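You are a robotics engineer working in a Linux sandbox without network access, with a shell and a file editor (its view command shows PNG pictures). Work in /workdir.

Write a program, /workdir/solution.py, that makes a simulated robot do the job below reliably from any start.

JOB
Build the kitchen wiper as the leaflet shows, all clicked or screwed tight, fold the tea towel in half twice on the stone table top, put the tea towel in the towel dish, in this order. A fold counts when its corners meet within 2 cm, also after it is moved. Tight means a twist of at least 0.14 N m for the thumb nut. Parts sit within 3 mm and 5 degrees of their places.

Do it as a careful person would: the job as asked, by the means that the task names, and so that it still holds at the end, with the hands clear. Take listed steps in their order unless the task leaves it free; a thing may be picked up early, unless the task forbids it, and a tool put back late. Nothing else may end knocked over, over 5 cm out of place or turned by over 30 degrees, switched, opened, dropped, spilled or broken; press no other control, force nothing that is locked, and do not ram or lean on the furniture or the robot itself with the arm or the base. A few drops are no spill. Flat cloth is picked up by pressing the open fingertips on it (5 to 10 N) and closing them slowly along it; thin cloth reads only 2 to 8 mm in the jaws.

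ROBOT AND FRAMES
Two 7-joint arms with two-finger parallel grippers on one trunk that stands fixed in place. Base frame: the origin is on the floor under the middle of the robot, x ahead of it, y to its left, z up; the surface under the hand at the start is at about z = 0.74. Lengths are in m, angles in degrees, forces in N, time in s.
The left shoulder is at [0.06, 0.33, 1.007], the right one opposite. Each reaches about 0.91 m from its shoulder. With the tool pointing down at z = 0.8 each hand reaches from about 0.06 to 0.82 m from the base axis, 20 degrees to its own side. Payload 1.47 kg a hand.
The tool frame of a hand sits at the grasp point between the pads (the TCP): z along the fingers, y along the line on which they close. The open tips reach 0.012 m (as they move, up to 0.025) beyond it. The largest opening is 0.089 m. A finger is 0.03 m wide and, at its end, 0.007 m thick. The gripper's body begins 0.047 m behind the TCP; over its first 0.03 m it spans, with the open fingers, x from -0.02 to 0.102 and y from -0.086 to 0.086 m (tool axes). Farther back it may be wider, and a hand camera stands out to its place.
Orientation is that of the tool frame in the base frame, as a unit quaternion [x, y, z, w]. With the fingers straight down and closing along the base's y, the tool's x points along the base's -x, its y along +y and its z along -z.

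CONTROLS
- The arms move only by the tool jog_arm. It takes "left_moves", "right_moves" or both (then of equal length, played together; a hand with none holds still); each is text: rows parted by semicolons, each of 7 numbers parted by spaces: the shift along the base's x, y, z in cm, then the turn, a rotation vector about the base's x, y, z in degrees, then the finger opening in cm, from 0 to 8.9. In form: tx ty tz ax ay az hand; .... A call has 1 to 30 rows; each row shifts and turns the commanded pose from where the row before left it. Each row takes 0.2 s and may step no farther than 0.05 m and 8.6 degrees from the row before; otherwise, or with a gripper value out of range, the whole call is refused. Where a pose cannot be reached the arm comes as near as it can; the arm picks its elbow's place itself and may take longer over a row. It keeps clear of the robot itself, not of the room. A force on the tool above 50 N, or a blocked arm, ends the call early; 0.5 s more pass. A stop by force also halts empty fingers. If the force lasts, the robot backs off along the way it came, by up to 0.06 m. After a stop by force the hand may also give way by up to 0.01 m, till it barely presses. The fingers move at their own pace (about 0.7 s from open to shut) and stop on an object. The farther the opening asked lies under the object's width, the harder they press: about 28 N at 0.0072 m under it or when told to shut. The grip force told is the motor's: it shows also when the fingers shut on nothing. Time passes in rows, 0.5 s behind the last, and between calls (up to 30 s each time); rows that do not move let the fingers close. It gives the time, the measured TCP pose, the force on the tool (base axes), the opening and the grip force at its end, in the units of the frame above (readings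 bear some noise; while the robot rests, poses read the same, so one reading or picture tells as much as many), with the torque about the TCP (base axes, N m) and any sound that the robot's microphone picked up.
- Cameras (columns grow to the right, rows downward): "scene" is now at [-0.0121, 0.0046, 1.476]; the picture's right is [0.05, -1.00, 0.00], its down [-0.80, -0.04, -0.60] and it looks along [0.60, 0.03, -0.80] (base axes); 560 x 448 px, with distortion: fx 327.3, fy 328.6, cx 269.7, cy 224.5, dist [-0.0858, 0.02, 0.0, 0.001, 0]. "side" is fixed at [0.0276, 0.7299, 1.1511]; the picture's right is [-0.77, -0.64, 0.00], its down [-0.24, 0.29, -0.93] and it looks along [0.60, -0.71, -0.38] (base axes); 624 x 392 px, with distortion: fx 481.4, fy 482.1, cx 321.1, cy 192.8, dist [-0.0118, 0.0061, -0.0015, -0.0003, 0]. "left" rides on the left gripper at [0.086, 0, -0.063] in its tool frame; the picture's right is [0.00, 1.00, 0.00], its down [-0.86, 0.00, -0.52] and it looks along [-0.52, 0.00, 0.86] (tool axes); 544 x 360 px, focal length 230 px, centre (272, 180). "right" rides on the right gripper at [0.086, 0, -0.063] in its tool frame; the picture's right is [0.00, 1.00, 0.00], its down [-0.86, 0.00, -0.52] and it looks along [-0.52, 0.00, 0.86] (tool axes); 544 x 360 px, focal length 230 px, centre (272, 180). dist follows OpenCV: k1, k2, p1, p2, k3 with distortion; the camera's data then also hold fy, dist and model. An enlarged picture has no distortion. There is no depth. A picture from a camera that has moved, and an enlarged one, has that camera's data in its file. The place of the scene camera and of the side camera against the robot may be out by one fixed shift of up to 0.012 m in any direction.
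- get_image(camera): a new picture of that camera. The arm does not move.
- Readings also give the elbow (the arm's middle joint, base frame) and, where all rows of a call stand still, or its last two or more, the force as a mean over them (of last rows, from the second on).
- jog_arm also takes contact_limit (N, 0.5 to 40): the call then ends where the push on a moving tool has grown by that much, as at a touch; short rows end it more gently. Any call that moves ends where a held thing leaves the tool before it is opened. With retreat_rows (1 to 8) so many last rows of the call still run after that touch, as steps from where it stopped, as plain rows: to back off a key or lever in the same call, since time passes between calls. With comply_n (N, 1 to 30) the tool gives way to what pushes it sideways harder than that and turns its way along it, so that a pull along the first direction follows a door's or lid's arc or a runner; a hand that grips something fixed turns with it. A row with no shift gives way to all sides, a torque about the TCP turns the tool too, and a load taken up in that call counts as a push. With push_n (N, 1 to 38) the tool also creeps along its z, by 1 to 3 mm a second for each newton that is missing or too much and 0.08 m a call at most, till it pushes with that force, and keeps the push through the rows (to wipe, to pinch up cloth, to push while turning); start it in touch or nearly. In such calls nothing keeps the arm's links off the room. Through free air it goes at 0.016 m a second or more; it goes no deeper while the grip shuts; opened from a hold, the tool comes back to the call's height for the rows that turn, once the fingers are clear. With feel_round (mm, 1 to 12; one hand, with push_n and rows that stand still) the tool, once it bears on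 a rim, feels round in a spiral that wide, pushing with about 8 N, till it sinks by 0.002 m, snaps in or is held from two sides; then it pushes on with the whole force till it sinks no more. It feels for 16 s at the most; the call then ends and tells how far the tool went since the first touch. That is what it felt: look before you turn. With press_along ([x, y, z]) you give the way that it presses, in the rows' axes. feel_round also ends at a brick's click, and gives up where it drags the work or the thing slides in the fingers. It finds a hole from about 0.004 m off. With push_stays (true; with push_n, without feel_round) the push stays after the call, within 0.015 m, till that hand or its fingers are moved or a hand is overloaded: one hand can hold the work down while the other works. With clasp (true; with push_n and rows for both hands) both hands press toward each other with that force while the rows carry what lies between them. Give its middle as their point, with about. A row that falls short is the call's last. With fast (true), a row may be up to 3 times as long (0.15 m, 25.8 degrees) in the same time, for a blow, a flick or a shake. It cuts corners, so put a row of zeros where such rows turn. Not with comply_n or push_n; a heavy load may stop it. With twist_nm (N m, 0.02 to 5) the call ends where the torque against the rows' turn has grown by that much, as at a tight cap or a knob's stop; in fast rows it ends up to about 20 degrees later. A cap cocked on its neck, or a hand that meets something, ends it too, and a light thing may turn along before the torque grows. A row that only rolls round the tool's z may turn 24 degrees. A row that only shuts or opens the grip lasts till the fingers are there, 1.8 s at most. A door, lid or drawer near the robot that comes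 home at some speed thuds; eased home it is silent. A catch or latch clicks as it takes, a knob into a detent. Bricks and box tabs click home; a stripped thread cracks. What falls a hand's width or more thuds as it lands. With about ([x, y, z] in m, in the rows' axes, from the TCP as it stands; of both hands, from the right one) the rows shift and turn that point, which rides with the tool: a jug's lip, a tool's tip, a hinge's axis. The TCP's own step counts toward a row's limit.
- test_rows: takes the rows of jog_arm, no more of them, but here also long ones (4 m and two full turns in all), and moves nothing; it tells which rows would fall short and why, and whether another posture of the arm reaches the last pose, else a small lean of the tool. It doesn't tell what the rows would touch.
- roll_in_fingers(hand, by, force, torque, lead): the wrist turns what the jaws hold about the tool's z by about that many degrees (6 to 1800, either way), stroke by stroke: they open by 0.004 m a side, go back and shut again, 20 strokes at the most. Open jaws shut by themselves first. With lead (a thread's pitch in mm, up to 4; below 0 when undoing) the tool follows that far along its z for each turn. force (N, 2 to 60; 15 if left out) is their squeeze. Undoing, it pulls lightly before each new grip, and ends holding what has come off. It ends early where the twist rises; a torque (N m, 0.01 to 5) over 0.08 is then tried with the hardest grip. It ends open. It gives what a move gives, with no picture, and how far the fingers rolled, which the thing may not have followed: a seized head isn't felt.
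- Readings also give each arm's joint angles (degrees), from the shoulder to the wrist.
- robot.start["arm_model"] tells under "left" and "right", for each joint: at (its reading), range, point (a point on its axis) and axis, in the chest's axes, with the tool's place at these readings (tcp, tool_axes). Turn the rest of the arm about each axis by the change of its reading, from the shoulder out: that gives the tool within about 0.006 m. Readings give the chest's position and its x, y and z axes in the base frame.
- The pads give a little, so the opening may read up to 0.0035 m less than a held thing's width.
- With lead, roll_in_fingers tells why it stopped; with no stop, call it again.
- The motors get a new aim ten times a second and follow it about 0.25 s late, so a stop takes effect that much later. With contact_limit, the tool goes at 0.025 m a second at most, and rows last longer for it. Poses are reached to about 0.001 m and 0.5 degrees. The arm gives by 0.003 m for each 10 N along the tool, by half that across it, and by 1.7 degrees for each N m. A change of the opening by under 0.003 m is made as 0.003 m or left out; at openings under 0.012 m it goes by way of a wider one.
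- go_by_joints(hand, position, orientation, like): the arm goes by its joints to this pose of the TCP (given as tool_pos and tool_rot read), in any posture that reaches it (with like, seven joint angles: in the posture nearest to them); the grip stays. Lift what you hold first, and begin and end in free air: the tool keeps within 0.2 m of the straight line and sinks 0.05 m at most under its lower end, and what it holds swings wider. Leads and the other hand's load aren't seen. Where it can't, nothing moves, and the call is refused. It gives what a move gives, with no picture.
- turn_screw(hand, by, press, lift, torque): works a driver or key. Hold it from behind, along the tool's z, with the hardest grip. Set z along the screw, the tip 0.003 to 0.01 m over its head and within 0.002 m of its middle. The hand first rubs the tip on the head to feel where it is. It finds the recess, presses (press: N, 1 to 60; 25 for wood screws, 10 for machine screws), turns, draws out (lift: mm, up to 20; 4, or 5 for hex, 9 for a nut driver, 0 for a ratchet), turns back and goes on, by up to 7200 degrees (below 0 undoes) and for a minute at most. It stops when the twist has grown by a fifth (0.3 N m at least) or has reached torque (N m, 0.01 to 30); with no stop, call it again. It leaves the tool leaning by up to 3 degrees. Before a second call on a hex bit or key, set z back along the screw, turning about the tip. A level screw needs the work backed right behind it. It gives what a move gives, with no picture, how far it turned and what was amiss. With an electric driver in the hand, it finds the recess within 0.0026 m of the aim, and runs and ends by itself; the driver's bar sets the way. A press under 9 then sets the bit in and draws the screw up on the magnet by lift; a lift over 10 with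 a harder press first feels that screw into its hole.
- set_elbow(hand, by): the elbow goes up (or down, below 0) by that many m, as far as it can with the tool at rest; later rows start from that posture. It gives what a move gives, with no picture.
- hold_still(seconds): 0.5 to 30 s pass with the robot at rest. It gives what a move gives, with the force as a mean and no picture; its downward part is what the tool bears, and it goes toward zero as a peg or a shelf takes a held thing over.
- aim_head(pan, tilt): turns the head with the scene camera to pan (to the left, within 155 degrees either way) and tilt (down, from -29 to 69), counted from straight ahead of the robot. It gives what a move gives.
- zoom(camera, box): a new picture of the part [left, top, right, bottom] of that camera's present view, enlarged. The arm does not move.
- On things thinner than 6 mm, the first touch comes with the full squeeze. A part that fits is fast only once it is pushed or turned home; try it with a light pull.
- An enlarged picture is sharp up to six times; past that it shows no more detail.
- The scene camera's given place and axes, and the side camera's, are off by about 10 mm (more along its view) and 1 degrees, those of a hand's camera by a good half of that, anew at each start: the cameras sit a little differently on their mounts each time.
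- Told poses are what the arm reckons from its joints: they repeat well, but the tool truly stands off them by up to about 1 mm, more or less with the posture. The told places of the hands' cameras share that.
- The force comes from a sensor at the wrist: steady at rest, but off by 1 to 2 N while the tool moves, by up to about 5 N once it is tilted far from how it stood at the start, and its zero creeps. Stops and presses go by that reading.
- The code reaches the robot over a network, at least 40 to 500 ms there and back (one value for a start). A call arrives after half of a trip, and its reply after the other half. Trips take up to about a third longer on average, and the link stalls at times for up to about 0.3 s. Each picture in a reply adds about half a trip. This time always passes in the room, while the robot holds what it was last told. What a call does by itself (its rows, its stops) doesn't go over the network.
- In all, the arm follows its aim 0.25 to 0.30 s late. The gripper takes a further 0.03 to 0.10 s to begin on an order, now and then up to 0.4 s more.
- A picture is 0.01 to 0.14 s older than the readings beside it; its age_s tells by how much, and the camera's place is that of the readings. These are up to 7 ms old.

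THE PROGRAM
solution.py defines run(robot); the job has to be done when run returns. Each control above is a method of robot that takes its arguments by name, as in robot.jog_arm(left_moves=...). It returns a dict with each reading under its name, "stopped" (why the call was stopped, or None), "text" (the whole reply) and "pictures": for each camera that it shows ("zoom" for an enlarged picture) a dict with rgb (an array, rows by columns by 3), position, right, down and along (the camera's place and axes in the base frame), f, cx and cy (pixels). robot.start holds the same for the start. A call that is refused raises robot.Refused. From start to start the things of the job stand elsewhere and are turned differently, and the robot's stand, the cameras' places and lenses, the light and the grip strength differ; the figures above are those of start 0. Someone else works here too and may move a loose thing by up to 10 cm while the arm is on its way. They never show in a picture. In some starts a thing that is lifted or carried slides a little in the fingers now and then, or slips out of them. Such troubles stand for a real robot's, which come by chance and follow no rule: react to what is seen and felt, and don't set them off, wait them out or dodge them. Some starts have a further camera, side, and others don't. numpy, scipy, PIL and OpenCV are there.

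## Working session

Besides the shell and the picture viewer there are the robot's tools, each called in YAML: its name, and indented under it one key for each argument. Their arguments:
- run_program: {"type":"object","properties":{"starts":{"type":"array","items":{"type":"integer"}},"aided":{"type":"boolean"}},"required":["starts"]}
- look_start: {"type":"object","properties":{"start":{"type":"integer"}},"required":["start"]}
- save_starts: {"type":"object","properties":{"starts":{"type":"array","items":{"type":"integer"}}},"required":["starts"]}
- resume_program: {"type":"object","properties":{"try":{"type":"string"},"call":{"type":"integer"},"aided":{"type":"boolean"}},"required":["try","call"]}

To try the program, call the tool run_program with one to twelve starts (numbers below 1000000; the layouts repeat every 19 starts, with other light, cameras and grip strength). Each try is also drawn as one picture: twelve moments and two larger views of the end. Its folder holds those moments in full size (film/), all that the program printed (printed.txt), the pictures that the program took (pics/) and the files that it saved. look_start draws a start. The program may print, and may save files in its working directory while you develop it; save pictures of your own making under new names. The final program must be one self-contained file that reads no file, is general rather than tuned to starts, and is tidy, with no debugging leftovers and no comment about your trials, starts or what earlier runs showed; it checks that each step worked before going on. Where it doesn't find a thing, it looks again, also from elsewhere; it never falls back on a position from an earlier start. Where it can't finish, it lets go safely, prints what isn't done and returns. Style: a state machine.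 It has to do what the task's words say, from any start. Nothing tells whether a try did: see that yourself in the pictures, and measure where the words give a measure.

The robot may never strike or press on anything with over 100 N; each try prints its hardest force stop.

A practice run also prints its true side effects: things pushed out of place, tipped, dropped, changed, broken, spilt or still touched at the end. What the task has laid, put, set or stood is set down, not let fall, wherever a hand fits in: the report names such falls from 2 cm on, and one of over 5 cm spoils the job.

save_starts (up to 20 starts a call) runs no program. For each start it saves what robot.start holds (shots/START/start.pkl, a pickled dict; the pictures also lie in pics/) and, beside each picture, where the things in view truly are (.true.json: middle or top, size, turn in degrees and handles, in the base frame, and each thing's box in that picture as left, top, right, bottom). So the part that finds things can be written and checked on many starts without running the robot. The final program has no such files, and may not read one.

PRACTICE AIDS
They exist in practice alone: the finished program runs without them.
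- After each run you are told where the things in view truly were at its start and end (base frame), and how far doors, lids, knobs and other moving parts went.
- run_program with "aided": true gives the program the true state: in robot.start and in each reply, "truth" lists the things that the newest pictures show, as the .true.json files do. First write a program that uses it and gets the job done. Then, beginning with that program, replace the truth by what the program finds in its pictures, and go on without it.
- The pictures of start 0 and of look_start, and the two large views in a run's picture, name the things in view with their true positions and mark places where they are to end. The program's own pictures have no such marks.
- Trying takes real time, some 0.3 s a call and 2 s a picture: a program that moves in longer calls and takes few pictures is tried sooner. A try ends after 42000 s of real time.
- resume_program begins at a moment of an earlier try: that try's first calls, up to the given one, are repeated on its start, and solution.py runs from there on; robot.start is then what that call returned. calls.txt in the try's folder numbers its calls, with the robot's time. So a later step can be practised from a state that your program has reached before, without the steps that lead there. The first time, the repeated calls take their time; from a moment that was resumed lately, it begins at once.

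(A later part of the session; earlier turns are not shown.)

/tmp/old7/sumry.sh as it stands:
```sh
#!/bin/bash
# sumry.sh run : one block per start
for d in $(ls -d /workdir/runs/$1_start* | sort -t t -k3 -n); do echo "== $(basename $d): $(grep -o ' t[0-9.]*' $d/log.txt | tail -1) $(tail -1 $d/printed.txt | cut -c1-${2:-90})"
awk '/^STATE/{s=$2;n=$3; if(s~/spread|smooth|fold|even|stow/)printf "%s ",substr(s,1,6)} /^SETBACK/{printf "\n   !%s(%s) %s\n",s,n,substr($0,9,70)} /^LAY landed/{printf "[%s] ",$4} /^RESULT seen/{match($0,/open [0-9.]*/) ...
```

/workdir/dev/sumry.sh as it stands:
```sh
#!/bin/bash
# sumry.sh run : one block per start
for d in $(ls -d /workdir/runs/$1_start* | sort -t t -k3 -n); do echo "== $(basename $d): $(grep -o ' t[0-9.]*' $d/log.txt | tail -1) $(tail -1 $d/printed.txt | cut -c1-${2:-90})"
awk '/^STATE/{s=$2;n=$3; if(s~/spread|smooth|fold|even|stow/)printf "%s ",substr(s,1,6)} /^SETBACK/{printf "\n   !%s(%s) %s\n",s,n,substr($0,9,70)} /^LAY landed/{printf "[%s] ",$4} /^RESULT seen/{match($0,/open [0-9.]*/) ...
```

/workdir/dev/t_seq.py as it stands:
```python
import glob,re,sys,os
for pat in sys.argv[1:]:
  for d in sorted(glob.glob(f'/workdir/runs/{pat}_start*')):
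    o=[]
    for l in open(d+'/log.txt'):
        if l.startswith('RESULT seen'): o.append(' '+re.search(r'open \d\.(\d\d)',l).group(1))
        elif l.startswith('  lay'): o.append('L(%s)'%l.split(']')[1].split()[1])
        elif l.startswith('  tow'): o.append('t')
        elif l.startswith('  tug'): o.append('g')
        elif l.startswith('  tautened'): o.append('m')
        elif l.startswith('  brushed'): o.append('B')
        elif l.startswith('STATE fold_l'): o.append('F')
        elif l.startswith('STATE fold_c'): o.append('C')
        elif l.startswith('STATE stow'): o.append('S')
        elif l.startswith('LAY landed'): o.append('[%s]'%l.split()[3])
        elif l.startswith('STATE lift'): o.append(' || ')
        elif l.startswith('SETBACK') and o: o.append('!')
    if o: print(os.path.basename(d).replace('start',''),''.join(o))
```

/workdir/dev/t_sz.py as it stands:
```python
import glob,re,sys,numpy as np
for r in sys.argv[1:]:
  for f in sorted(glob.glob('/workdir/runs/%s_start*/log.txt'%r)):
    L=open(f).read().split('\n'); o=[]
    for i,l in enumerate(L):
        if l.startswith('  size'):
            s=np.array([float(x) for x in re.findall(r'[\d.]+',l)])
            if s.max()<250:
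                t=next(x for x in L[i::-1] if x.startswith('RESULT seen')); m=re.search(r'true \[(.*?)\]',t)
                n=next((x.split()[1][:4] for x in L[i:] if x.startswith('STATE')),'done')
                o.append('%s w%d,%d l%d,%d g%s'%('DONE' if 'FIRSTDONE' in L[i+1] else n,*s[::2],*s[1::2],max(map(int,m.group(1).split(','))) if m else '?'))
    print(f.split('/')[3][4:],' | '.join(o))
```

run_program:
  starts: [107,108,109,110,111,112,113,114,115,116,117,118]
  aided: true

```text
start 107: the program ran to its end; ended at 1356 s after 864 calls; force stops 0; side effects: none; picture: runs/072_start107/film.png
truly, at the start (base frame, m): wiper head middle [0.472, -0.028, 0.757], turned -91.0 degrees; rubber strip middle [0.385, -0.005, 0.746], turned -87.0 degrees; clamp bar middle [0.578, 0.091, 0.744], turned -97.0 degrees; wiper handle middle [0.505, 0.287, 0.754], turned -87.0 degrees; black button middle [0.535, 0.357, 0.745], turned 157.0 degrees; black button middle [0.457, 0.438, 0.745], turned 96.0 degrees; black button middle [0.365, 0.194, 0.745], turned -179.0 degrees; black button middle [0.441, 0.4, 0.745], turned 10.0 degrees; thumb nut middle [0.765, 0.315, 0.746], turned -172.0 degrees; thumb nut middle [0.54, 0.397, 0.746], turned -106.0 degrees; grip pad middle [0.667, 0.0, 0.745], turned 113.0 degrees; grip pad middle [0.731, 0.224, 0.745], turned -150.0 degrees; hanging eyelet middle [0.665, 0.274, 0.749], turned 126.0 degrees; tea towel middle [0.583, -0.149, 0.756], its own corners [[0.557, -0.076, 0.741], [0.534, -0.114, 0.769], [0.641, -0.301, 0.741], [0.683, -0.105, 0.741]], 37% lying open; stone table top top [0.69, -0.05, 0.74], turned -90.0 degrees; towel dish top [0.555, -0.493, 0.744], turned -86.0 degrees
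truly, at the end (base frame, m): wiper head middle [0.473, 0.386, 0.757], turned -1.0 degrees; rubber strip middle [0.473, 0.382, 0.753], turned -1.0 degrees; clamp bar middle [0.472, 0.386, 0.755], turned -1.0 degrees; wiper handle middle [0.475, 0.479, 0.755], turned 0.0 degrees; black button middle [0.541, 0.385, 0.765], turned -164.0 degrees; black button middle [0.581, 0.384, 0.765], turned 114.0 degrees; black button middle [0.405, 0.387, 0.765], turned -99.0 degrees; black button middle [0.365, 0.387, 0.765], turned 59.0 degrees; thumb nut middle [0.497, 0.385, 0.77], turned -112.0 degrees; thumb nut middle [0.449, 0.386, 0.77], turned -66.0 degrees; grip pad middle [0.475, 0.523, 0.769], turned -167.0 degrees; grip pad middle [0.475, 0.487, 0.769], turned -100.0 degrees; hanging eyelet middle [0.475, 0.571, 0.756], turned 147.0 degrees; tea towel middle [0.551, -0.492, 0.748], its own corners [[0.463, -0.436, 0.755], [0.463, -0.437, 0.753], [0.465, -0.436, 0.746], [0.466, -0.434, 0.745]], 26% lying open; stone table top top [0.69, -0.05, 0.74], turned -90.0 degrees; towel dish top [0.555, -0.493, 0.744], turned -86.0 degrees
Setback in SPREAD_TOWEL: the right hand lost the towel.
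The wiper is built, and the folded tea towel lies in its dish.

start 108: the program ran to its end; ended at 2080 s after 1231 calls; force stops 0; side effects: none; picture: runs/072_start108/film.png
truly, at the start (base frame, m): wiper head middle [0.536, 0.095, 0.757], turned -95.0 degrees; rubber strip middle [0.454, 0.058, 0.746], turned -91.0 degrees; clamp bar middle [0.7, 0.147, 0.744], turned -168.0 degrees; wiper handle middle [0.557, 0.32, 0.754], turned -83.0 degrees; black button middle [0.418, 0.393, 0.745], turned 112.0 degrees; black button middle [0.73, 0.373, 0.745], turned -111.0 degrees; black button middle [0.416, 0.357, 0.745], turned -175.0 degrees; black button middle [0.621, 0.501, 0.745], turned 100.0 degrees; thumb nut middle [0.573, 0.426, 0.746], turned 149.0 degrees; thumb nut middle [0.737, 0.291, 0.746], turned 125.0 degrees; grip pad middle [0.412, 0.311, 0.745], turned 80.0 degrees; grip pad middle [0.816, 0.255, 0.745], turned 139.0 degrees; hanging eyelet middle [0.638, 0.042, 0.749], turned -109.0 degrees; tea towel middle [0.63, -0.157, 0.754], its own corners [[0.586, -0.056, 0.741], [0.545, -0.115, 0.741], [0.702, -0.298, 0.741], [0.687, -0.162, 0.767]], 40% lying open; stone table top top [0.74, -0.05, 0.74], turned -90.0 degrees; towel dish top [0.592, -0.456, 0.744], turned -92.0 degrees
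truly, at the end (base frame, m): wiper head middle [0.525, 0.386, 0.757], turned -1.0 degrees; rubber strip middle [0.525, 0.381, 0.753], turned 0.0 degrees; clamp bar middle [0.525, 0.386, 0.755], turned 179.0 degrees; wiper handle middle [0.525, 0.479, 0.755], turned 0.0 degrees; black button middle [0.593, 0.385, 0.765], turned 171.0 degrees; black button middle [0.417, 0.387, 0.765], turned -48.0 degrees; black button middle [0.457, 0.386, 0.765], turned -85.0 degrees; black button middle [0.633, 0.384, 0.765], turned 140.0 degrees; thumb nut middle [0.501, 0.386, 0.77], turned -154.0 degrees; thumb nut middle [0.549, 0.385, 0.77], turned -164.0 degrees; grip pad middle [0.525, 0.488, 0.769], turned 150.0 degrees; grip pad middle [0.525, 0.524, 0.769], turned -152.0 degrees; hanging eyelet middle [0.525, 0.572, 0.756], turned -10.0 degrees; tea towel middle [0.588, 0.003, 0.743], its own corners [[0.405, -0.11, 0.742], [0.428, 0.145, 0.745], [0.684, 0.109, 0.741], [0.755, -0.127, 0.741]], 91% lying open; stone table top top [0.74, -0.05, 0.74], turned -90.0 degrees; towel dish top [0.593, -0.456, 0.744], turned -92.0 degrees
Setback in TAKE_PART: the fingers missed the black button.
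TMAX
Not done: the first fold, the second fold, putting the tea towel in its dish.

start 109: the program ran to its end; ended at 1758 s after 928 calls; force stops 0; side effects: none; picture: runs/072_start109/film.png
truly, at the start (base frame, m): wiper head middle [0.782, 0.277, 0.757], turned -88.0 degrees; rubber strip middle [0.465, 0.025, 0.746], turned 105.0 degrees; clamp bar middle [0.723, 0.192, 0.744], turned -90.0 degrees; wiper handle middle [0.591, 0.414, 0.754], turned -81.0 degrees; black button middle [0.625, 0.271, 0.745], turned 41.0 degrees; black button middle [0.422, 0.289, 0.745], turned 121.0 degrees; black button middle [0.679, 0.501, 0.745], turned -62.0 degrees; black button middle [0.666, 0.099, 0.745], turned -141.0 degrees; thumb nut middle [0.569, 0.546, 0.746], turned 12.0 degrees; thumb nut middle [0.63, 0.199, 0.746], turned -63.0 degrees; grip pad middle [0.525, 0.201, 0.745], turned -157.0 degrees; grip pad middle [0.575, 0.278, 0.745], turned -162.0 degrees; hanging eyelet middle [0.51, 0.271, 0.749], turned -108.0 degrees; tea towel middle [0.645, -0.085, 0.755], its own corners [[0.597, 0.016, 0.741], [0.565, -0.055, 0.741], [0.709, -0.236, 0.741], [0.766, -0.057, 0.741]], 41% lying open; stone table top top [0.74, 0.05, 0.74], turned -90.0 degrees; towel dish top [0.616, -0.408, 0.744], turned -95.0 degrees
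truly, at the end (base frame, m): wiper head middle [0.529, 0.504, 0.757], turned -75.0 degrees; rubber strip middle [0.525, 0.503, 0.753], turned -75.0 degrees; clamp bar middle [0.529, 0.504, 0.755], turned -75.0 degrees; wiper handle middle [0.618, 0.529, 0.755], turned -75.0 degrees; black button middle [0.546, 0.438, 0.765], turned 66.0 degrees; black button middle [0.511, 0.57, 0.765], turned -134.0 degrees; black button middle [0.501, 0.609, 0.765], turned -38.0 degrees; black button middle [0.556, 0.4, 0.765], turned -103.0 degrees; thumb nut middle [0.522, 0.527, 0.77], turned 10.0 degrees; thumb nut middle [0.535, 0.481, 0.77], turned 120.0 degrees; grip pad middle [0.661, 0.541, 0.769], turned -128.0 degrees; grip pad middle [0.626, 0.531, 0.769], turned -136.0 degrees; hanging eyelet middle [0.707, 0.553, 0.756], turned -86.0 degrees; tea towel middle [0.612, -0.404, 0.748], its own corners [[0.535, -0.339, 0.746], [0.536, -0.337, 0.745], [0.528, -0.341, 0.748], [0.527, -0.344, 0.747]], 26% lying open; stone table top top [0.74, 0.05, 0.74], turned -90.0 degrees; towel dish top [0.616, -0.408, 0.744], turned -95.0 degrees
Setback in FIT_PART: the thumb nut slipped out of the fingers.
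The wiper is built, and the folded tea towel lies in its dish.

start 110: the program ran to its end; ended at 2091 s after 1263 calls; force stops 0; side effects: none; picture: runs/072_start110/film.png
truly, at the start (base frame, m): wiper head middle [0.697, 0.096, 0.757], turned 99.0 degrees; rubber strip middle [0.371, 0.091, 0.746], turned -99.0 degrees; clamp bar middle [0.576, 0.107, 0.744], turned -86.0 degrees; wiper handle middle [0.459, 0.368, 0.754], turned -81.0 degrees; black button middle [0.315, 0.318, 0.745], turned -3.0 degrees; black button middle [0.357, 0.273, 0.745], turned 80.0 degrees; black button middle [0.686, 0.329, 0.745], turned -122.0 degrees; black button middle [0.451, 0.45, 0.745], turned -37.0 degrees; thumb nut middle [0.721, 0.253, 0.746], turned 43.0 degrees; thumb nut middle [0.61, 0.485, 0.746], turned 117.0 degrees; grip pad middle [0.506, 0.207, 0.745], turned 86.0 degrees; grip pad middle [0.467, 0.0, 0.745], turned 9.0 degrees; hanging eyelet middle [0.608, 0.271, 0.749], turned -113.0 degrees; tea towel middle [0.555, -0.108, 0.754], its own corners [[0.509, -0.024, 0.741], [0.474, -0.07, 0.741], [0.614, -0.257, 0.741], [0.673, -0.074, 0.741]], 40% lying open; stone table top top [0.64, 0.0, 0.74], turned -90.0 degrees; towel dish top [0.515, -0.453, 0.744], turned -107.0 degrees
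truly, at the end (base frame, m): wiper head middle [0.459, 0.474, 0.757], turned 135.0 degrees; rubber strip middle [0.456, 0.471, 0.753], turned -45.0 degrees; clamp bar middle [0.459, 0.474, 0.755], turned -45.0 degrees; wiper handle middle [0.526, 0.539, 0.755], turned -45.0 degrees; black button middle [0.506, 0.426, 0.765], turned 12.0 degrees; black button middle [0.411, 0.522, 0.765], turned 124.0 degrees; black button middle [0.383, 0.551, 0.765], turned -77.0 degrees; black button middle [0.534, 0.397, 0.765], turned -42.0 degrees; thumb nut middle [0.442, 0.491, 0.77], turned 13.0 degrees; thumb nut middle [0.475, 0.457, 0.77], turned 111.0 degrees; grip pad middle [0.532, 0.545, 0.769], turned 120.0 degrees; grip pad middle [0.557, 0.57, 0.769], turned 81.0 degrees; hanging eyelet middle [0.591, 0.604, 0.756], turned -76.0 degrees; tea towel middle [0.519, 0.001, 0.741], its own corners [[0.649, 0.179, 0.741], [0.396, 0.18, 0.741], [0.391, -0.173, 0.751], [0.643, -0.177, 0.741]], 100% lying open; stone table top top [0.64, 0.0, 0.74], turned -90.0 degrees; towel dish top [0.515, -0.453, 0.744], turned -107.0 degrees
Setback in TAKE_PART: the grip pad is no longer where it was.
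Setback in TAKE_PART: the fingers met something on their way to the grip pad.
TMAX
Not done: the first fold, the second fold, putting the tea towel in its dish.

start 111: the program ran to its end; ended at 1864 s after 1063 calls; force stops 0; side effects: none; picture: runs/072_start111/film.png
truly, at the start (base frame, m): wiper head middle [0.45, 0.135, 0.757], turned -90.0 degrees; rubber strip middle [0.38, 0.081, 0.746], turned -83.0 degrees; clamp bar middle [0.63, 0.113, 0.744], turned -94.0 degrees; wiper handle middle [0.503, 0.353, 0.754], turned -90.0 degrees; black button middle [0.355, 0.54, 0.745], turned -107.0 degrees; black button middle [0.357, 0.403, 0.745], turned 57.0 degrees; black button middle [0.556, 0.456, 0.745], turned 22.0 degrees; black button middle [0.388, 0.476, 0.745], turned 69.0 degrees; thumb nut middle [0.349, 0.28, 0.746], turned 142.0 degrees; thumb nut middle [0.514, 0.075, 0.746], turned 85.0 degrees; grip pad middle [0.621, -0.039, 0.745], turned 74.0 degrees; grip pad middle [0.562, 0.107, 0.745], turned 92.0 degrees; hanging eyelet middle [0.559, 0.222, 0.749], turned 80.0 degrees; tea towel middle [0.545, -0.135, 0.755], its own corners [[0.497, -0.034, 0.741], [0.465, -0.105, 0.741], [0.609, -0.286, 0.741], [0.666, -0.107, 0.741]], 41% lying open; stone table top top [0.64, 0.0, 0.74], turned -90.0 degrees; towel dish top [0.495, -0.45, 0.744], turned -111.0 degrees
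truly, at the end (base frame, m): wiper head middle [0.564, 0.474, 0.757], turned -45.0 degrees; rubber strip middle [0.561, 0.472, 0.753], turned -46.0 degrees; clamp bar middle [0.564, 0.475, 0.755], turned -45.0 degrees; wiper handle middle [0.629, 0.54, 0.755], turned -45.0 degrees; black button middle [0.64, 0.397, 0.765], turned -133.0 degrees; black button middle [0.516, 0.523, 0.765], turned 68.0 degrees; black button middle [0.612, 0.426, 0.765], turned 25.0 degrees; black button middle [0.488, 0.551, 0.765], turned 81.0 degrees; thumb nut middle [0.581, 0.457, 0.77], turned 159.0 degrees; thumb nut middle [0.547, 0.491, 0.77], turned 145.0 degrees; grip pad middle [0.66, 0.572, 0.769], turned 129.0 degrees; grip pad middle [0.635, 0.546, 0.769], turned 137.0 degrees; hanging eyelet middle [0.694, 0.606, 0.756], turned 116.0 degrees; tea towel middle [0.494, -0.445, 0.748], its own corners [[0.426, -0.365, 0.751], [0.42, -0.374, 0.748], [0.423, -0.368, 0.748], [0.425, -0.371, 0.745]], 27% lying open; stone table top top [0.64, 0.0, 0.74], turned -90.0 degrees; towel dish top [0.495, -0.45, 0.744], turned -111.0 degrees
The wiper is built, and the folded tea towel lies in its dish.

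start 112: the program ran to its end; ended at 2349 s after 1266 calls; force stops 1, the hardest at 50 N; side effects: none; picture: runs/072_start112/film.png
truly, at the start (base frame, m): wiper head middle [0.533, 0.084, 0.757], turned -95.0 degrees; rubber strip middle [0.441, 0.094, 0.746], turned -89.0 degrees; clamp bar middle [0.703, 0.062, 0.744], turned -114.0 degrees; wiper handle middle [0.553, 0.305, 0.754], turned -82.0 degrees; black button middle [0.712, 0.372, 0.745], turned -157.0 degrees; black button middle [0.762, 0.218, 0.745], turned 35.0 degrees; black button middle [0.821, 0.209, 0.745], turned 80.0 degrees; black button middle [0.826, 0.156, 0.745], turned 148.0 degrees; thumb nut middle [0.822, 0.274, 0.746], turned -89.0 degrees; thumb nut middle [0.413, 0.293, 0.746], turned 79.0 degrees; grip pad middle [0.398, 0.244, 0.745], turned -171.0 degrees; grip pad middle [0.864, -0.004, 0.745], turned 90.0 degrees; hanging eyelet middle [0.718, 0.208, 0.749], turned -105.0 degrees; tea towel middle [0.623, -0.177, 0.756], its own corners [[0.587, -0.095, 0.741], [0.547, -0.157, 0.755], [0.71, -0.285, 0.741], [0.751, -0.141, 0.741]], 36% lying open; stone table top top [0.74, -0.05, 0.74], turned -90.0 degrees; towel dish top [0.659, -0.486, 0.744], turned -77.0 degrees
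truly, at the end (base frame, m): wiper head middle [0.69, 0.383, 0.757], turned 180.0 degrees; rubber strip middle [0.69, 0.379, 0.753], turned 0.0 degrees; clamp bar middle [0.69, 0.383, 0.755], turned 180.0 degrees; wiper handle middle [0.69, 0.477, 0.755], turned 0.0 degrees; black button middle [0.758, 0.383, 0.765], turned 93.0 degrees; black button middle [0.622, 0.384, 0.765], turned -76.0 degrees; black button middle [0.798, 0.382, 0.765], turned -13.0 degrees; black button middle [0.582, 0.384, 0.765], turned 47.0 degrees; thumb nut middle [0.714, 0.383, 0.77], turned -119.0 degrees; thumb nut middle [0.666, 0.383, 0.77], turned 53.0 degrees; grip pad middle [0.69, 0.486, 0.769], turned 169.0 degrees; grip pad middle [0.69, 0.522, 0.769], turned 91.0 degrees; hanging eyelet middle [0.69, 0.57, 0.756], turned -121.0 degrees; tea towel middle [0.67, 0.0, 0.747], its own corners [[0.741, 0.061, 0.746], [0.685, 0.018, 0.741], [0.75, -0.149, 0.744], [0.561, -0.111, 0.741]], 42% lying open; stone table top top [0.74, -0.05, 0.74], turned -90.0 degrees; towel dish top [0.659, -0.486, 0.744], turned -77.0 degrees
Setback in TAKE_PART: the fingers missed the black button.
Setback in RIGHT_FALLEN_PART: no hand can get at the black button.
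TMAX
Not done: the first fold, the second fold, putting the tea towel in its dish.

start 113: the program ran to its end; ended at 2142 s after 1050 calls; force stops 0; side effects: none; picture: runs/072_start113/film.png
truly, at the start (base frame, m): wiper head middle [0.462, 0.137, 0.757], turned -94.0 degrees; rubber strip middle [0.362, 0.084, 0.746], turned -98.0 degrees; clamp bar middle [0.626, 0.127, 0.744], turned -95.0 degrees; wiper handle middle [0.365, 0.358, 0.754], turned 83.0 degrees; black button middle [0.534, 0.506, 0.745], turned -64.0 degrees; black button middle [0.322, 0.524, 0.745], turned -104.0 degrees; black button middle [0.703, 0.374, 0.745], turned -15.0 degrees; black button middle [0.705, 0.239, 0.745], turned -72.0 degrees; thumb nut middle [0.45, 0.553, 0.746], turned -97.0 degrees; thumb nut middle [0.445, 0.444, 0.746], turned 38.0 degrees; grip pad middle [0.376, 0.277, 0.745], turned -169.0 degrees; grip pad middle [0.69, 0.176, 0.745], turned -177.0 degrees; hanging eyelet middle [0.699, 0.306, 0.749], turned -42.0 degrees; tea towel middle [0.559, -0.119, 0.754], its own corners [[0.511, -0.022, 0.741], [0.471, -0.084, 0.741], [0.635, -0.244, 0.742], [0.639, -0.157, 0.769]], 41% lying open; stone table top top [0.64, 0.0, 0.74], turned -90.0 degrees; towel dish top [0.569, -0.433, 0.744], turned -93.0 degrees
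truly, at the end (base frame, m): wiper head middle [0.441, 0.477, 0.757], turned -45.0 degrees; rubber strip middle [0.438, 0.474, 0.753], turned -45.0 degrees; clamp bar middle [0.441, 0.477, 0.755], turned -45.0 degrees; wiper handle middle [0.508, 0.542, 0.755], turned -45.0 degrees; black button middle [0.365, 0.553, 0.765], turned -37.0 degrees; black button middle [0.518, 0.401, 0.765], turned -129.0 degrees; black button middle [0.49, 0.429, 0.766], turned -40.0 degrees; black button middle [0.393, 0.525, 0.765], turned 43.0 degrees; thumb nut middle [0.458, 0.46, 0.77], turned -113.0 degrees; thumb nut middle [0.424, 0.494, 0.77], turned 62.0 degrees; grip pad middle [0.539, 0.574, 0.769], turned -134.0 degrees; grip pad middle [0.514, 0.548, 0.769], turned -138.0 degrees; hanging eyelet middle [0.573, 0.608, 0.756], turned -61.0 degrees; tea towel middle [0.518, 0.0, 0.742], its own corners [[0.602, 0.183, 0.741], [0.391, 0.169, 0.741], [0.407, -0.186, 0.741], [0.655, -0.139, 0.742]], 87% lying open; stone table top top [0.64, 0.0, 0.74], turned -90.0 degrees; towel dish top [0.569, -0.433, 0.744], turned -93.0 degrees
TMAX
Not done: the first fold, the second fold, putting the tea towel in its dish.

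start 114: the program ran to its end; ended at 1924 s after 1183 calls; force stops 0; side effects: none; picture: runs/072_start114/film.png
truly, at the start (base frame, m): wiper head middle [0.528, 0.066, 0.757], turned -94.0 degrees; rubber strip middle [0.434, 0.007, 0.746], turned -94.0 degrees; clamp bar middle [0.619, 0.106, 0.744], turned -87.0 degrees; wiper handle middle [0.509, 0.285, 0.754], turned -90.0 degrees; black button middle [0.369, 0.381, 0.745], turned -173.0 degrees; black button middle [0.664, 0.275, 0.745], turned 106.0 degrees; black button middle [0.707, 0.175, 0.745], turned 51.0 degrees; black button middle [0.523, 0.363, 0.745], turned 169.0 degrees; thumb nut middle [0.752, 0.057, 0.746], turned -149.0 degrees; thumb nut middle [0.64, 0.366, 0.746], turned -103.0 degrees; grip pad middle [0.424, 0.201, 0.745], turned 94.0 degrees; grip pad middle [0.356, 0.295, 0.745], turned 170.0 degrees; hanging eyelet middle [0.541, 0.407, 0.749], turned 43.0 degrees; tea towel middle [0.564, -0.167, 0.753], its own corners [[0.527, -0.095, 0.741], [0.486, -0.145, 0.741], [0.627, -0.311, 0.741], [0.654, -0.108, 0.741]], 36% lying open; stone table top top [0.69, -0.05, 0.74], turned -90.0 degrees; towel dish top [0.526, -0.503, 0.744], turned -99.0 degrees
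truly, at the end (base frame, m): wiper head middle [0.473, 0.386, 0.757], turned -1.0 degrees; rubber strip middle [0.473, 0.382, 0.753], turned -1.0 degrees; clamp bar middle [0.472, 0.386, 0.755], turned 0.0 degrees; wiper handle middle [0.473, 0.479, 0.755], turned 0.0 degrees; black button middle [0.581, 0.385, 0.765], turned -144.0 degrees; black button middle [0.541, 0.385, 0.765], turned 146.0 degrees; black button middle [0.405, 0.387, 0.765], turned 111.0 degrees; black button middle [0.365, 0.387, 0.765], turned -142.0 degrees; thumb nut middle [0.497, 0.386, 0.77], turned -99.0 degrees; thumb nut middle [0.449, 0.386, 0.77], turned -64.0 degrees; grip pad middle [0.473, 0.488, 0.769], turned 154.0 degrees; grip pad middle [0.473, 0.524, 0.769], turned -129.0 degrees; hanging eyelet middle [0.474, 0.572, 0.756], turned 84.0 degrees; tea towel middle [0.524, -0.013, 0.745], its own corners [[0.394, -0.178, 0.741], [0.646, -0.184, 0.741], [0.529, 0.14, 0.741], [0.444, 0.139, 0.741]], 77% lying open; stone table top top [0.69, -0.05, 0.74], turned -90.0 degrees; towel dish top [0.526, -0.503, 0.744], turned -99.0 degrees
Setback in SPREAD_TOWEL: the left hand lost the towel.
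Setback in SPREAD_TOWEL: the left hand lost the towel.
TMAX
Not done: the first fold, the second fold, putting the tea towel in its dish.

start 115: the program ran to its end; ended at 2160 s after 1153 calls; force stops 0; side effects: none; picture: runs/072_start115/film.png
truly, at the start (base frame, m): wiper head middle [0.579, 0.058, 0.757], turned -89.0 degrees; rubber strip middle [0.491, 0.081, 0.746], turned -91.0 degrees; clamp bar middle [0.764, 0.085, 0.744], turned 93.0 degrees; wiper handle middle [0.609, 0.285, 0.754], turned -90.0 degrees; black button middle [0.568, 0.351, 0.745], turned 80.0 degrees; black button middle [0.687, 0.19, 0.745], turned -49.0 degrees; black button middle [0.67, 0.437, 0.745], turned 49.0 degrees; black button middle [0.529, 0.427, 0.745], turned -136.0 degrees; thumb nut middle [0.712, -0.081, 0.746], turned -93.0 degrees; thumb nut middle [0.577, 0.416, 0.746], turned -127.0 degrees; grip pad middle [0.761, 0.407, 0.745], turned -36.0 degrees; grip pad middle [0.67, 0.031, 0.745], turned -132.0 degrees; hanging eyelet middle [0.652, 0.11, 0.749], turned -34.0 degrees; tea towel middle [0.695, -0.185, 0.755], its own corners [[0.647, -0.084, 0.741], [0.615, -0.155, 0.741], [0.759, -0.336, 0.741], [0.816, -0.157, 0.741]], 41% lying open; stone table top top [0.79, -0.05, 0.74], turned -90.0 degrees; towel dish top [0.683, -0.497, 0.744], turned -88.0 degrees
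truly, at the end (base frame, m): wiper head middle [0.59, 0.55, 0.757], turned -1.0 degrees; rubber strip middle [0.59, 0.554, 0.753], turned 179.0 degrees; clamp bar middle [0.59, 0.55, 0.755], turned 179.0 degrees; wiper handle middle [0.589, 0.456, 0.755], turned -180.0 degrees; black button middle [0.522, 0.552, 0.765], turned 149.0 degrees; black button middle [0.658, 0.549, 0.765], turned 20.0 degrees; black button middle [0.482, 0.553, 0.765], turned 108.0 degrees; black button middle [0.698, 0.548, 0.765], turned -98.0 degrees; thumb nut middle [0.566, 0.551, 0.77], turned -68.0 degrees; thumb nut middle [0.614, 0.55, 0.77], turned -146.0 degrees; grip pad middle [0.589, 0.412, 0.769], turned -57.0 degrees; grip pad middle [0.589, 0.448, 0.769], turned -133.0 degrees; hanging eyelet middle [0.589, 0.364, 0.756], turned -57.0 degrees; tea towel middle [0.605, -0.001, 0.741], its own corners [[0.475, -0.18, 0.741], [0.73, -0.177, 0.741], [0.73, 0.178, 0.741], [0.49, 0.163, 0.752]], 100% lying open; stone table top top [0.79, -0.05, 0.74], turned -90.0 degrees; towel dish top [0.683, -0.497, 0.744], turned -88.0 degrees
Setback in SPREAD_TOWEL: the towel seems to have been moved.
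Setback in SPREAD_TOWEL: the left hand lost the towel.
TMAX
Not done: the first fold, the second fold, putting the tea towel in its dish.

start 116: the program ran to its end; ended at 2074 s after 1171 calls; force stops 0; side effects: none; picture: runs/072_start116/film.png
truly, at the start (base frame, m): wiper head middle [0.484, 0.056, 0.757], turned 83.0 degrees; rubber strip middle [0.411, 0.1, 0.746], turned -90.0 degrees; clamp bar middle [0.644, 0.098, 0.744], turned 95.0 degrees; wiper handle middle [0.502, 0.311, 0.754], turned -68.0 degrees; black button middle [0.343, 0.094, 0.745], turned 74.0 degrees; black button middle [0.417, 0.409, 0.745], turned -90.0 degrees; black button middle [0.667, 0.333, 0.745], turned 48.0 degrees; black button middle [0.608, 0.424, 0.745], turned 166.0 degrees; thumb nut middle [0.6, 0.47, 0.746], turned -180.0 degrees; thumb nut middle [0.352, 0.207, 0.746], turned -111.0 degrees; grip pad middle [0.655, 0.256, 0.745], turned -149.0 degrees; grip pad middle [0.577, 0.009, 0.745], turned 168.0 degrees; hanging eyelet middle [0.563, 0.517, 0.749], turned -21.0 degrees; tea towel middle [0.595, -0.185, 0.755], its own corners [[0.547, -0.084, 0.741], [0.515, -0.155, 0.741], [0.659, -0.336, 0.741], [0.716, -0.156, 0.741]], 41% lying open; stone table top top [0.69, -0.05, 0.74], turned -90.0 degrees; towel dish top [0.608, -0.492, 0.744], turned -104.0 degrees
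truly, at the end (base frame, m): wiper head middle [0.472, 0.386, 0.757], turned -180.0 degrees; rubber strip middle [0.472, 0.382, 0.753], turned 0.0 degrees; clamp bar middle [0.472, 0.386, 0.755], turned -180.0 degrees; wiper handle middle [0.473, 0.479, 0.755], turned 0.0 degrees; black button middle [0.404, 0.386, 0.765], turned -175.0 degrees; black button middle [0.364, 0.386, 0.765], turned -19.0 degrees; black button middle [0.54, 0.386, 0.765], turned 108.0 degrees; black button middle [0.58, 0.386, 0.765], turned -145.0 degrees; thumb nut middle [0.496, 0.386, 0.77], turned -168.0 degrees; thumb nut middle [0.448, 0.386, 0.77], turned -25.0 degrees; grip pad middle [0.473, 0.523, 0.769], turned -89.0 degrees; grip pad middle [0.473, 0.487, 0.769], turned -112.0 degrees; hanging eyelet middle [0.473, 0.571, 0.756], turned 10.0 degrees; tea towel middle [0.525, 0.008, 0.741], its own corners [[0.401, 0.189, 0.741], [0.653, 0.185, 0.744], [0.65, -0.172, 0.742], [0.397, -0.168, 0.741]], 100% lying open; stone table top top [0.69, -0.05, 0.74], turned -90.0 degrees; towel dish top [0.608, -0.492, 0.744], turned -104.0 degrees
Setback in SPREAD_TOWEL: the towel seems to have been moved.
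TMAX
Not done: the first fold, the second fold, putting the tea towel in its dish.

start 117: the program ran to its end; ended at 2046 s after 1090 calls; force stops 0; side effects: none; picture: runs/072_start117/film.png
truly, at the start (base frame, m): wiper head middle [0.421, 0.115, 0.757], turned -90.0 degrees; rubber strip middle [0.361, 0.15, 0.746], turned -90.0 degrees; clamp bar middle [0.574, 0.152, 0.744], turned -82.0 degrees; wiper handle middle [0.456, 0.377, 0.754], turned -86.0 degrees; black button middle [0.368, 0.477, 0.745], turned 75.0 degrees; black button middle [0.509, 0.242, 0.745], turned -174.0 degrees; black button middle [0.687, 0.379, 0.745], turned 129.0 degrees; black button middle [0.308, 0.106, 0.745], turned 1.0 degrees; thumb nut middle [0.638, 0.428, 0.746], turned 131.0 degrees; thumb nut middle [0.637, 0.216, 0.746], turned -91.0 degrees; grip pad middle [0.708, 0.172, 0.745], turned 66.0 degrees; grip pad middle [0.476, 0.072, 0.745], turned 89.0 degrees; hanging eyelet middle [0.56, 0.54, 0.749], turned -153.0 degrees; tea towel middle [0.55, -0.116, 0.755], its own corners [[0.525, -0.025, 0.741], [0.486, -0.098, 0.741], [0.62, -0.236, 0.741], [0.649, -0.071, 0.741]], 37% lying open; stone table top top [0.64, 0.0, 0.74], turned -90.0 degrees; towel dish top [0.527, -0.444, 0.744], turned -98.0 degrees
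truly, at the end (base frame, m): wiper head middle [0.443, 0.432, 0.757], turned -14.0 degrees; rubber strip middle [0.443, 0.428, 0.753], turned -14.0 degrees; clamp bar middle [0.443, 0.432, 0.755], turned -14.0 degrees; wiper handle middle [0.467, 0.522, 0.755], turned -15.0 degrees; black button middle [0.339, 0.458, 0.765], turned 111.0 degrees; black button middle [0.509, 0.415, 0.765], turned -118.0 degrees; black button middle [0.548, 0.405, 0.765], turned 164.0 degrees; black button middle [0.377, 0.448, 0.765], turned 97.0 degrees; thumb nut middle [0.467, 0.426, 0.77], turned 167.0 degrees; thumb nut middle [0.42, 0.438, 0.77], turned -26.0 degrees; grip pad middle [0.478, 0.565, 0.769], turned 71.0 degrees; grip pad middle [0.469, 0.53, 0.769], turned 164.0 degrees; hanging eyelet middle [0.49, 0.611, 0.756], turned -129.0 degrees; tea towel middle [0.527, 0.003, 0.742], its own corners [[0.664, 0.174, 0.741], [0.411, 0.182, 0.741], [0.393, -0.171, 0.743], [0.643, -0.178, 0.742]], 99% lying open; stone table top top [0.64, 0.0, 0.74], turned -90.0 degrees; towel dish top [0.527, -0.444, 0.744], turned -98.0 degrees
Setback in SPREAD_TOWEL: the right hand lost the towel.
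Setback in SPREAD_TOWEL: the left hand did not pinch up the towel.
TMAX
Not done: the first fold, the second fold, putting the tea towel in its dish.

start 118: the program ran to its end; ended at 2010 s after 956 calls; force stops 0; side effects: none; picture: runs/072_start118/film.png
truly, at the start (base frame, m): wiper head middle [0.558, 0.114, 0.757], turned -83.0 degrees; rubber strip middle [0.426, 0.118, 0.746], turned -89.0 degrees; clamp bar middle [0.715, 0.242, 0.744], turned 83.0 degrees; wiper handle middle [0.553, 0.381, 0.754], turned -79.0 degrees; black button middle [0.572, 0.474, 0.745], turned 122.0 degrees; black button middle [0.578, 0.556, 0.745], turned 140.0 degrees; black button middle [0.473, 0.282, 0.745], turned -49.0 degrees; black button middle [0.816, 0.242, 0.745], turned 91.0 degrees; thumb nut middle [0.778, 0.163, 0.746], turned 134.0 degrees; thumb nut middle [0.641, 0.157, 0.746], turned -105.0 degrees; grip pad middle [0.721, 0.058, 0.745], turned 46.0 degrees; grip pad middle [0.641, -0.015, 0.745], turned 100.0 degrees; hanging eyelet middle [0.532, 0.555, 0.749], turned 177.0 degrees; tea towel middle [0.654, -0.125, 0.755], its own corners [[0.601, -0.039, 0.741], [0.57, -0.086, 0.741], [0.709, -0.267, 0.741], [0.703, -0.142, 0.759]], 38% lying open; stone table top top [0.74, 0.0, 0.74], turned -90.0 degrees; towel dish top [0.697, -0.456, 0.744], turned -106.0 degrees
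truly, at the end (base frame, m): wiper head middle [0.491, 0.177, 0.757], turned -53.0 degrees; rubber strip middle [0.488, 0.175, 0.753], turned -53.0 degrees; clamp bar middle [0.49, 0.177, 0.755], turned 127.0 degrees; wiper handle middle [0.565, 0.234, 0.755], turned -52.0 degrees; black button middle [0.532, 0.123, 0.765], turned 109.0 degrees; black button middle [0.426, 0.264, 0.765], turned 137.0 degrees; black button middle [0.45, 0.232, 0.765], turned -22.0 degrees; black button middle [0.556, 0.091, 0.765], turned 99.0 degrees; thumb nut middle [0.505, 0.158, 0.77], turned 144.0 degrees; thumb nut middle [0.476, 0.196, 0.77], turned -82.0 degrees; grip pad middle [0.571, 0.239, 0.769], turned 62.0 degrees; grip pad middle [0.643, -0.015, 0.745], turned 97.0 degrees; hanging eyelet middle [0.532, 0.555, 0.749], turned 177.0 degrees; tea towel middle [0.657, -0.124, 0.755], its own corners [[0.613, -0.035, 0.741], [0.572, -0.075, 0.741], [0.709, -0.267, 0.741], [0.703, -0.142, 0.759]], 39% lying open; stone table top top [0.74, 0.0, 0.74], turned -90.0 degrees; towel dish top [0.697, -0.456, 0.744], turned -106.0 degrees
Setback in FIT_PART: the rubber strip slipped out of the fingers.
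Setback in FIT_PART: the rubber strip slipped out of the fingers.
Setback in FIT_PART: the wiper is no longer where it was.
Setback in RECOVER: the thumb nut did not get where it was carried.
Setback in TAKE_PART: the fingers met something on their way to the thumb nut.
Setback in PLAN: a grip pad is missing.
Setback in FIND_ON_WORK: a grip pad is missing.
Setback in FIND_ON_WORK: a grip pad is missing.
Setback in FIND_ON_WORK: a grip pad is missing.
Setback in FIND_ON_WORK: a grip pad is missing.
Setback in FIND_ON_WORK: a grip pad is missing.
Setback in FIND_ON_WORK: a grip pad is missing.
Setback in FIND_ON_WORK: a grip pad is missing.
Setback in FIND_ON_WORK: a grip pad is missing.
Not done: fitting the grip pad, fitting the hanging eyelet, the first fold, the second fold, putting the tea towel in its dish.
```

```bash
cd /workdir/dev; python3 t_seq.py 072 | cut -c1-420; python3 t_sz.py 072; ./sumry.sh 072 | grep -E '^==|!' | cut -c1-150
```

```text
072_107  37g 39L(-1) 94m 94L(91) 96L(89)! 83t 93m 99t 98t 99m 00FL(31) 51C[10] 26S[11] 26
072_108  39t 53L(19) 96m 98m 98FL(-87) 48C[9] 25S[12] 26 || L(-78) 33L(-8) 70g 72L(74) 73g 76g 75t 76t 76t 76t 76t 76t 76L(75) 75L(83) 69t 71t 71t 76L(30) 90
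072_109  40g 46L(1) 84t 86m 88t 86L(28) 95m 98m 99m 99FL(1) 50C[10] 24S[12] 24
072_110  38g 44L(2) 89m 90B 91m 91B 92t 93L(43) 00m 00FL(0) 50C[9] 24S[11] 25 || L(22) 37g 39g 40t 41t 42t 43L(95) 57t 70t 69L(30) 93m 89t 97t 97t 97L(34) 97m 00
072_111  39g 45L(3) 91t 97L(123) 97m 98FL(-84) 49C[19] 24S[20] 24 || L(5) 43L(-6) 58t 58t 58t 58L(26) 97m 99FL(3) 50C[10] 26S[12] 26
072_112  36g 41gt 52t 52L(27) 97t 98t 99m 00FL(-19) 50C[12] 26S[11] 26 || L(25) 39t 42t 43t 44t 45t 46t 46L(21) 69g 76t 76t 77t 76t 83t 81t 83L(37) 36L(15) 42
072_113  40t 49t 67t 74L(14) 00m 00FL(0) 50C[13] 24S[9] 25 || L(6) 38L(5) 54g 54g 55t 54t 55t 55L(-34) 49t 52t 52L(38) 76L(-91) 86
072_114  35g 36L(-11) 97m 99FL(92) 50C[190] 32 || L(4) 39t 45g 45g 46L(95) 46t 46t 46t 45L(32) 45L(-102)! 24t 27t 27t 33L(-35) 38gt 38g 40L(92)! 40t 57L(53) 70g 77
072_115  41g 45t 55L(13) 91t 88t 99m 99m 99FL(-6) 50C[9] 26S[9] 26 || L(22) 39! 39t 44t 43t 42L(15) 68t 68t 72t 74L(0)! 66t 94t 91L(7) 99L(0) 00
072_116  40g 45t 49L(-34) 90m 91m 91! 91t 90L(-56) 00m 00FL(-1) 50C[11] 26S[9] 26 || L(-8) 29t 37g 38gt 39L(-32) 41t 43L(-121) 78t 81t 81t 83t 84t 84t 83L(-9) 00
072_117  35g 40L(-6) 91m 90L(89) 93B 92m 92L(93)! 22t 23L(89) 37g 38g 40t 40L(112) 55L(104)! 51g 55t 55t 55L(23) 93L(90) 97m 98m 97
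start107 stow w128,130 l180,179 g11 | done w130,125 l182,183 g11
start108 stow w124,126 l177,179 g9 | DONE w129,126 l183,180 g12
start109 stow w124,130 l171,167 g10 | done w127,127 l172,169 g12
start110 stow w126,127 l170,169 g9 | DONE w128,129 l175,171 g12
start111 stow w126,129 l171,169 g19 | DONE w127,122 l175,169 g20 | stow w126,131 l180,178 g9 | done w127,129 l180,180 g11
start112 stow w126,128 l181,178 g12 | DONE w127,125 l182,181 g11
start113 stow w126,129 l170,169 g13 | DONE w130,126 l173,170 g9
start114 
start115 stow w124,131 l181,178 g9 | DONE w130,127 l184,182 g8
start116 stow w126,127 l182,179 g11 | DONE w129,127 l183,180 g10
start117 
start118 
== 072_start107:  t The wiper is built, and the folded tea towel lies in its dish.
   !spread_towel(12) the right hand lost the towel
== 072_start108:  t Not done: the first fold, the second fold, putting the tea towel in its dish.
   !take_part(4) the fingers missed the black button
== 072_start109:  t The wiper is built, and the folded tea towel lies in its dish.
   !fit_part(8) the thumb nut slipped out of the fingers
== 072_start110:  t Not done: the first fold, the second fold, putting the tea towel in its dish.
   !take_part(10) the grip pad is no longer where it was
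   !take_part(10) the fingers met something on their way to the grip pad
== 072_start111:  t The wiper is built, and the folded tea towel lies in its dish.
== 072_start112:  t Not done: the first fold, the second fold, putting the tea towel in its dish.
   !take_part(5) the fingers missed the black button
   !shift_part(5) no hand can get at the black button
   !shift_part(5) no hand can get at the black button
== 072_start113:  t Not done: the first fold, the second fold, putting the tea towel in its dish.
== 072_start114:  t Not done: the first fold, the second fold, putting the tea towel in its dish.
   !spread_towel(12) the left hand lost the towel
   !spread_towel(12) the left hand lost the towel
== 072_start115:  t Not done: the first fold, the second fold, putting the tea towel in its dish.
   !spread_towel(12) the towel seems to have been moved
   !spread_towel(12) the left hand lost the towel
== 072_start116:  t Not done: the first fold, the second fold, putting the tea towel in its dish.
   !spread_towel(12) the towel seems to have been moved
== 072_start117:  t Not done: the first fold, the second fold, putting the tea towel in its dish.
   !spread_towel(12) the right hand lost the towel
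   !spread_towel(12) the left hand did not pinch up the towel
== 072_start118:  t2008.3 Not done: fitting the grip pad, fitting the hanging eyelet, the first fold, the second fol
   !fit_part(0) the rubber strip slipped out of the fingers
   !fit_part(0) the rubber strip slipped out of the fingers
   !fit_part(7) the wiper is no longer where it was
   !recover(7) the thumb nut did not get where it was carried
   !take_part(8) the fingers met something on their way to the thumb nut
   !plan(10) a grip pad is missing
   !find_on_work(10) a grip pad is missing
   !find_on_work(10) a grip pad is missing
   !find_on_work(10) a grip pad is missing
   !find_on_work(10) a grip pad is missing
   !find_on_work(10) a grip pad is missing
   !find_on_work(10) a grip pad is missing
   !find_on_work(10) a grip pad is missing
   !find_on_work(10) a grip pad is missing
```

```bash
cd /workdir/runs; for s in 107 114 117 115; do echo == $s; grep -n -B8 'SETBACK the .* hand lost the towel' 072_start$s/log.txt | grep -v 'push_n\|uneven' | cut -c1-260; done
```

```text
== 107
887-617 t971.2 jog_ l 5 {'contact_limit': 3} [ 0.6134 -0.1312  0.7679] y-174.7 l6.8 F [0.1 0.2 1.4] Tz -0.01 g 0.0353 0.0 J30/24 stopped in row 5 (left hand): TOUCH
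891-620 t975.9 jog_ l 1  [ 0.6132 -0.1307  0.7677] y-174.6 l7.0 F [ 0.  -0.3  1.9] Tz 0.01 g 0.002 28.1 J30/24 
892-621 t976.8 jog_ l 1  [ 0.6138 -0.1323  0.7722] y-174.6 l7.0 F [0.  0.  0.2] Tz 0.0 g 0.002 27.8 J30/24 
893-622 t979.2 jog_ l 30  [ 0.5809 -0.0925  0.8955] y-167.6 l0.3 F [-0.2  0.1  0.5] Tz -0.03 g 0.002 28.2 J23/28 stopped in row 9 (right hand): the held thing left the tool; the commanded pose is now the measured one
894-622 t979.2 jog_ r 30  [ 0.3916 -0.1361  0.8974] y-167.5 l0.2 F [ 0.  -0.3 -0.1] Tz 0.01 g 0.0 22.5 J64/-33 stopped in row 9 (right hand): the held thing left the tool; the commanded pose is now the measured one
895:SETBACK the right hand lost the towel
== 114
1279-898 t1451.1 jog_ r 1  [0.6462 0.075  0.7677] y-174.4 l7.0 F [1.  0.2 2. ] Tz -0.01 g 0.0021 27.4 J49/-24 
1280-899 t1452.0 jog_ r 1  [0.648  0.0752 0.7712] y-174.4 l7.5 F [ 0.3 -0.1 -0.8] Tz 0.0 g 0.0021 27.8 J49/-24 
1281-900 t1456.0 jog_ l 30  [0.3687 0.0792 0.9893] y153.3 l8.9 F [ 0.1 -0.5  0.8] Tz 0.02 g 0.0 23.0 J28/10 stopped in row 18 (left hand): the held thing left the tool; the commanded pose is now the measured one
1282-900 t1456.0 jog_ r 30  [ 0.5338 -0.0063  0.9853] y153.2 l0.6 F [ 0.2  0.1 -1.3] Tz 0.02 g 0.0021 27.9 J62/-34 stopped in row 18 (left hand): the held thing left the tool; the commanded pose is now the measured one
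1283:SETBACK the left hand lost the towel
--
1535-1074 t1736.7 jog_ l 5 {'contact_limit': 3} [0.6745 0.0805 0.7673] y-155.8 l0.1 F [ 0.4 -0.1  1.7] Tz 0.01 g 0.0347 0.2 J24/-2 stopped in row 5 (left hand): TOUCH
1539-1077 t1742.4 jog_ l 1  [0.6729 0.0814 0.7672] y-156.1 l0.4 F [ 0.8 -0.8  3. ] Tz 0.01 g 0.001 27.4 J24/-2 
1540-1078 t1743.2 jog_ l 1  [0.6749 0.0794 0.772 ] y-156.1 l0.3 F [ 0.4 -0.2  0.5] Tz 0.01 g 0.001 27.7 J24/-2 
1541-1079 t1749.7 jog_ l 30  [0.3005 0.1306 1.0258] y-94.4 l0.2 F [ 0.4 -0.1  0.5] Tz 0.01 g 0.0 18.6 J28/9 stopped in row 29 (left hand): the held thing left the tool; the commanded pose is now the measured one
1542-1079 t1749.7 jog_ r 30  [ 0.2818 -0.1212  1.0262] y-94.6 l0.2 F [ 0.2  0.  -1. ] Tz -0.07 g 0.0024 27.4 J17/20 stopped in row 29 (left hand): the held thing left the tool; the commanded pose is now the measured one
1543:SETBACK the left hand lost the towel
== 117
951-665 t1207.0 jog_ l 1  [ 0.641  -0.1138  0.7681] y177.0 l6.9 F [0.  0.7 2.7] Tz 0.01 g 0.0024 28.0 J32/15 
952-666 t1208.0 jog_ l 1  [ 0.6412 -0.114   0.7714] y177.1 l7.3 F [-0.5  0.7 -0.1] Tz 0.01 g 0.0024 27.5 J32/15 
953-667 t1214.2 jog_ l 29  [0.3038 0.0787 1.0958] y-104.7 l0.1 F [-0.9  0.4 -0.3] Tz -0.02 g 0.0024 28.1 J24/17 stopped in row 26 (right hand): the held thing left the tool; the commanded pose is now the measured one
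954-667 t1214.2 jog_ r 29  [ 0.2558 -0.1114  1.0976] y-104.0 l0.3 F [ 0.1 -0.4 -0.3] Tz 0.03 g 0.0 16.6 J47/1 stopped in row 26 (right hand): the held thing left the tool; the commanded pose is now the measured one
955:SETBACK the right hand lost the towel
== 115
1444-1009 t1857.6 jog_ r 30  [ 0.3783 -0.0947  1.1331] y89.8 l0.3 F [ 0.3  0.6 -0.2] Tz 0.0 g 0.0013 27.6 J47/-9 
1445-1010 t1858.9 jog_ l 2  [0.3785 0.0953 1.132 ] y-90.2 l0.1 F [-0.2  0.5  0. ] Tz -0.01 g 0.0085 25.3 J47/-8 
1446-1010 t1858.9 jog_ r 2  [ 0.3784 -0.0946  1.133 ] y89.8 l0.3 F [ 0.4  0.7 -0.3] Tz 0.0 g 0.0013 28.0 J47/-9 
1447-1011 t1860.6 jog_ l 4 {'contact_limit': 1.5} [0.3782 0.0987 1.1318] y-90.2 l0.1 F [-0.3  0.7  0.1] Tz -0.01 g 0.0085 24.5 J46/-9 
1448-1011 t1860.6 jog_ r 4 {'contact_limit': 1.5} [ 0.3783 -0.098   1.1328] y89.8 l0.3 F [ 0.4  0.7 -0.3] Tz 0.0 g 0.0013 27.7 J47/-9 
1449-  span 0.1968 0.1914
1450-1012 t1867.5 jog_ l 30  [0.5082 0.0985 0.9028] y-90.2 l0.3 F [-0.3  0.2  0.4] Tz -0.01 g 0.0 0.0 J41/-15 stopped in row 30 (left hand): the held thing left the tool; the commanded pose is now the measured one
1451-1012 t1867.5 jog_ r 30  [ 0.508  -0.0983  0.9035] y89.8 l0.4 F [ 0.4  0.5 -0.1] Tz 0.0 g 0.0013 27.7 J42/-15 stopped in row 30 (left hand): the held thing left the tool; the commanded pose is now the measured one
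1452:SETBACK the left hand lost the towel
```

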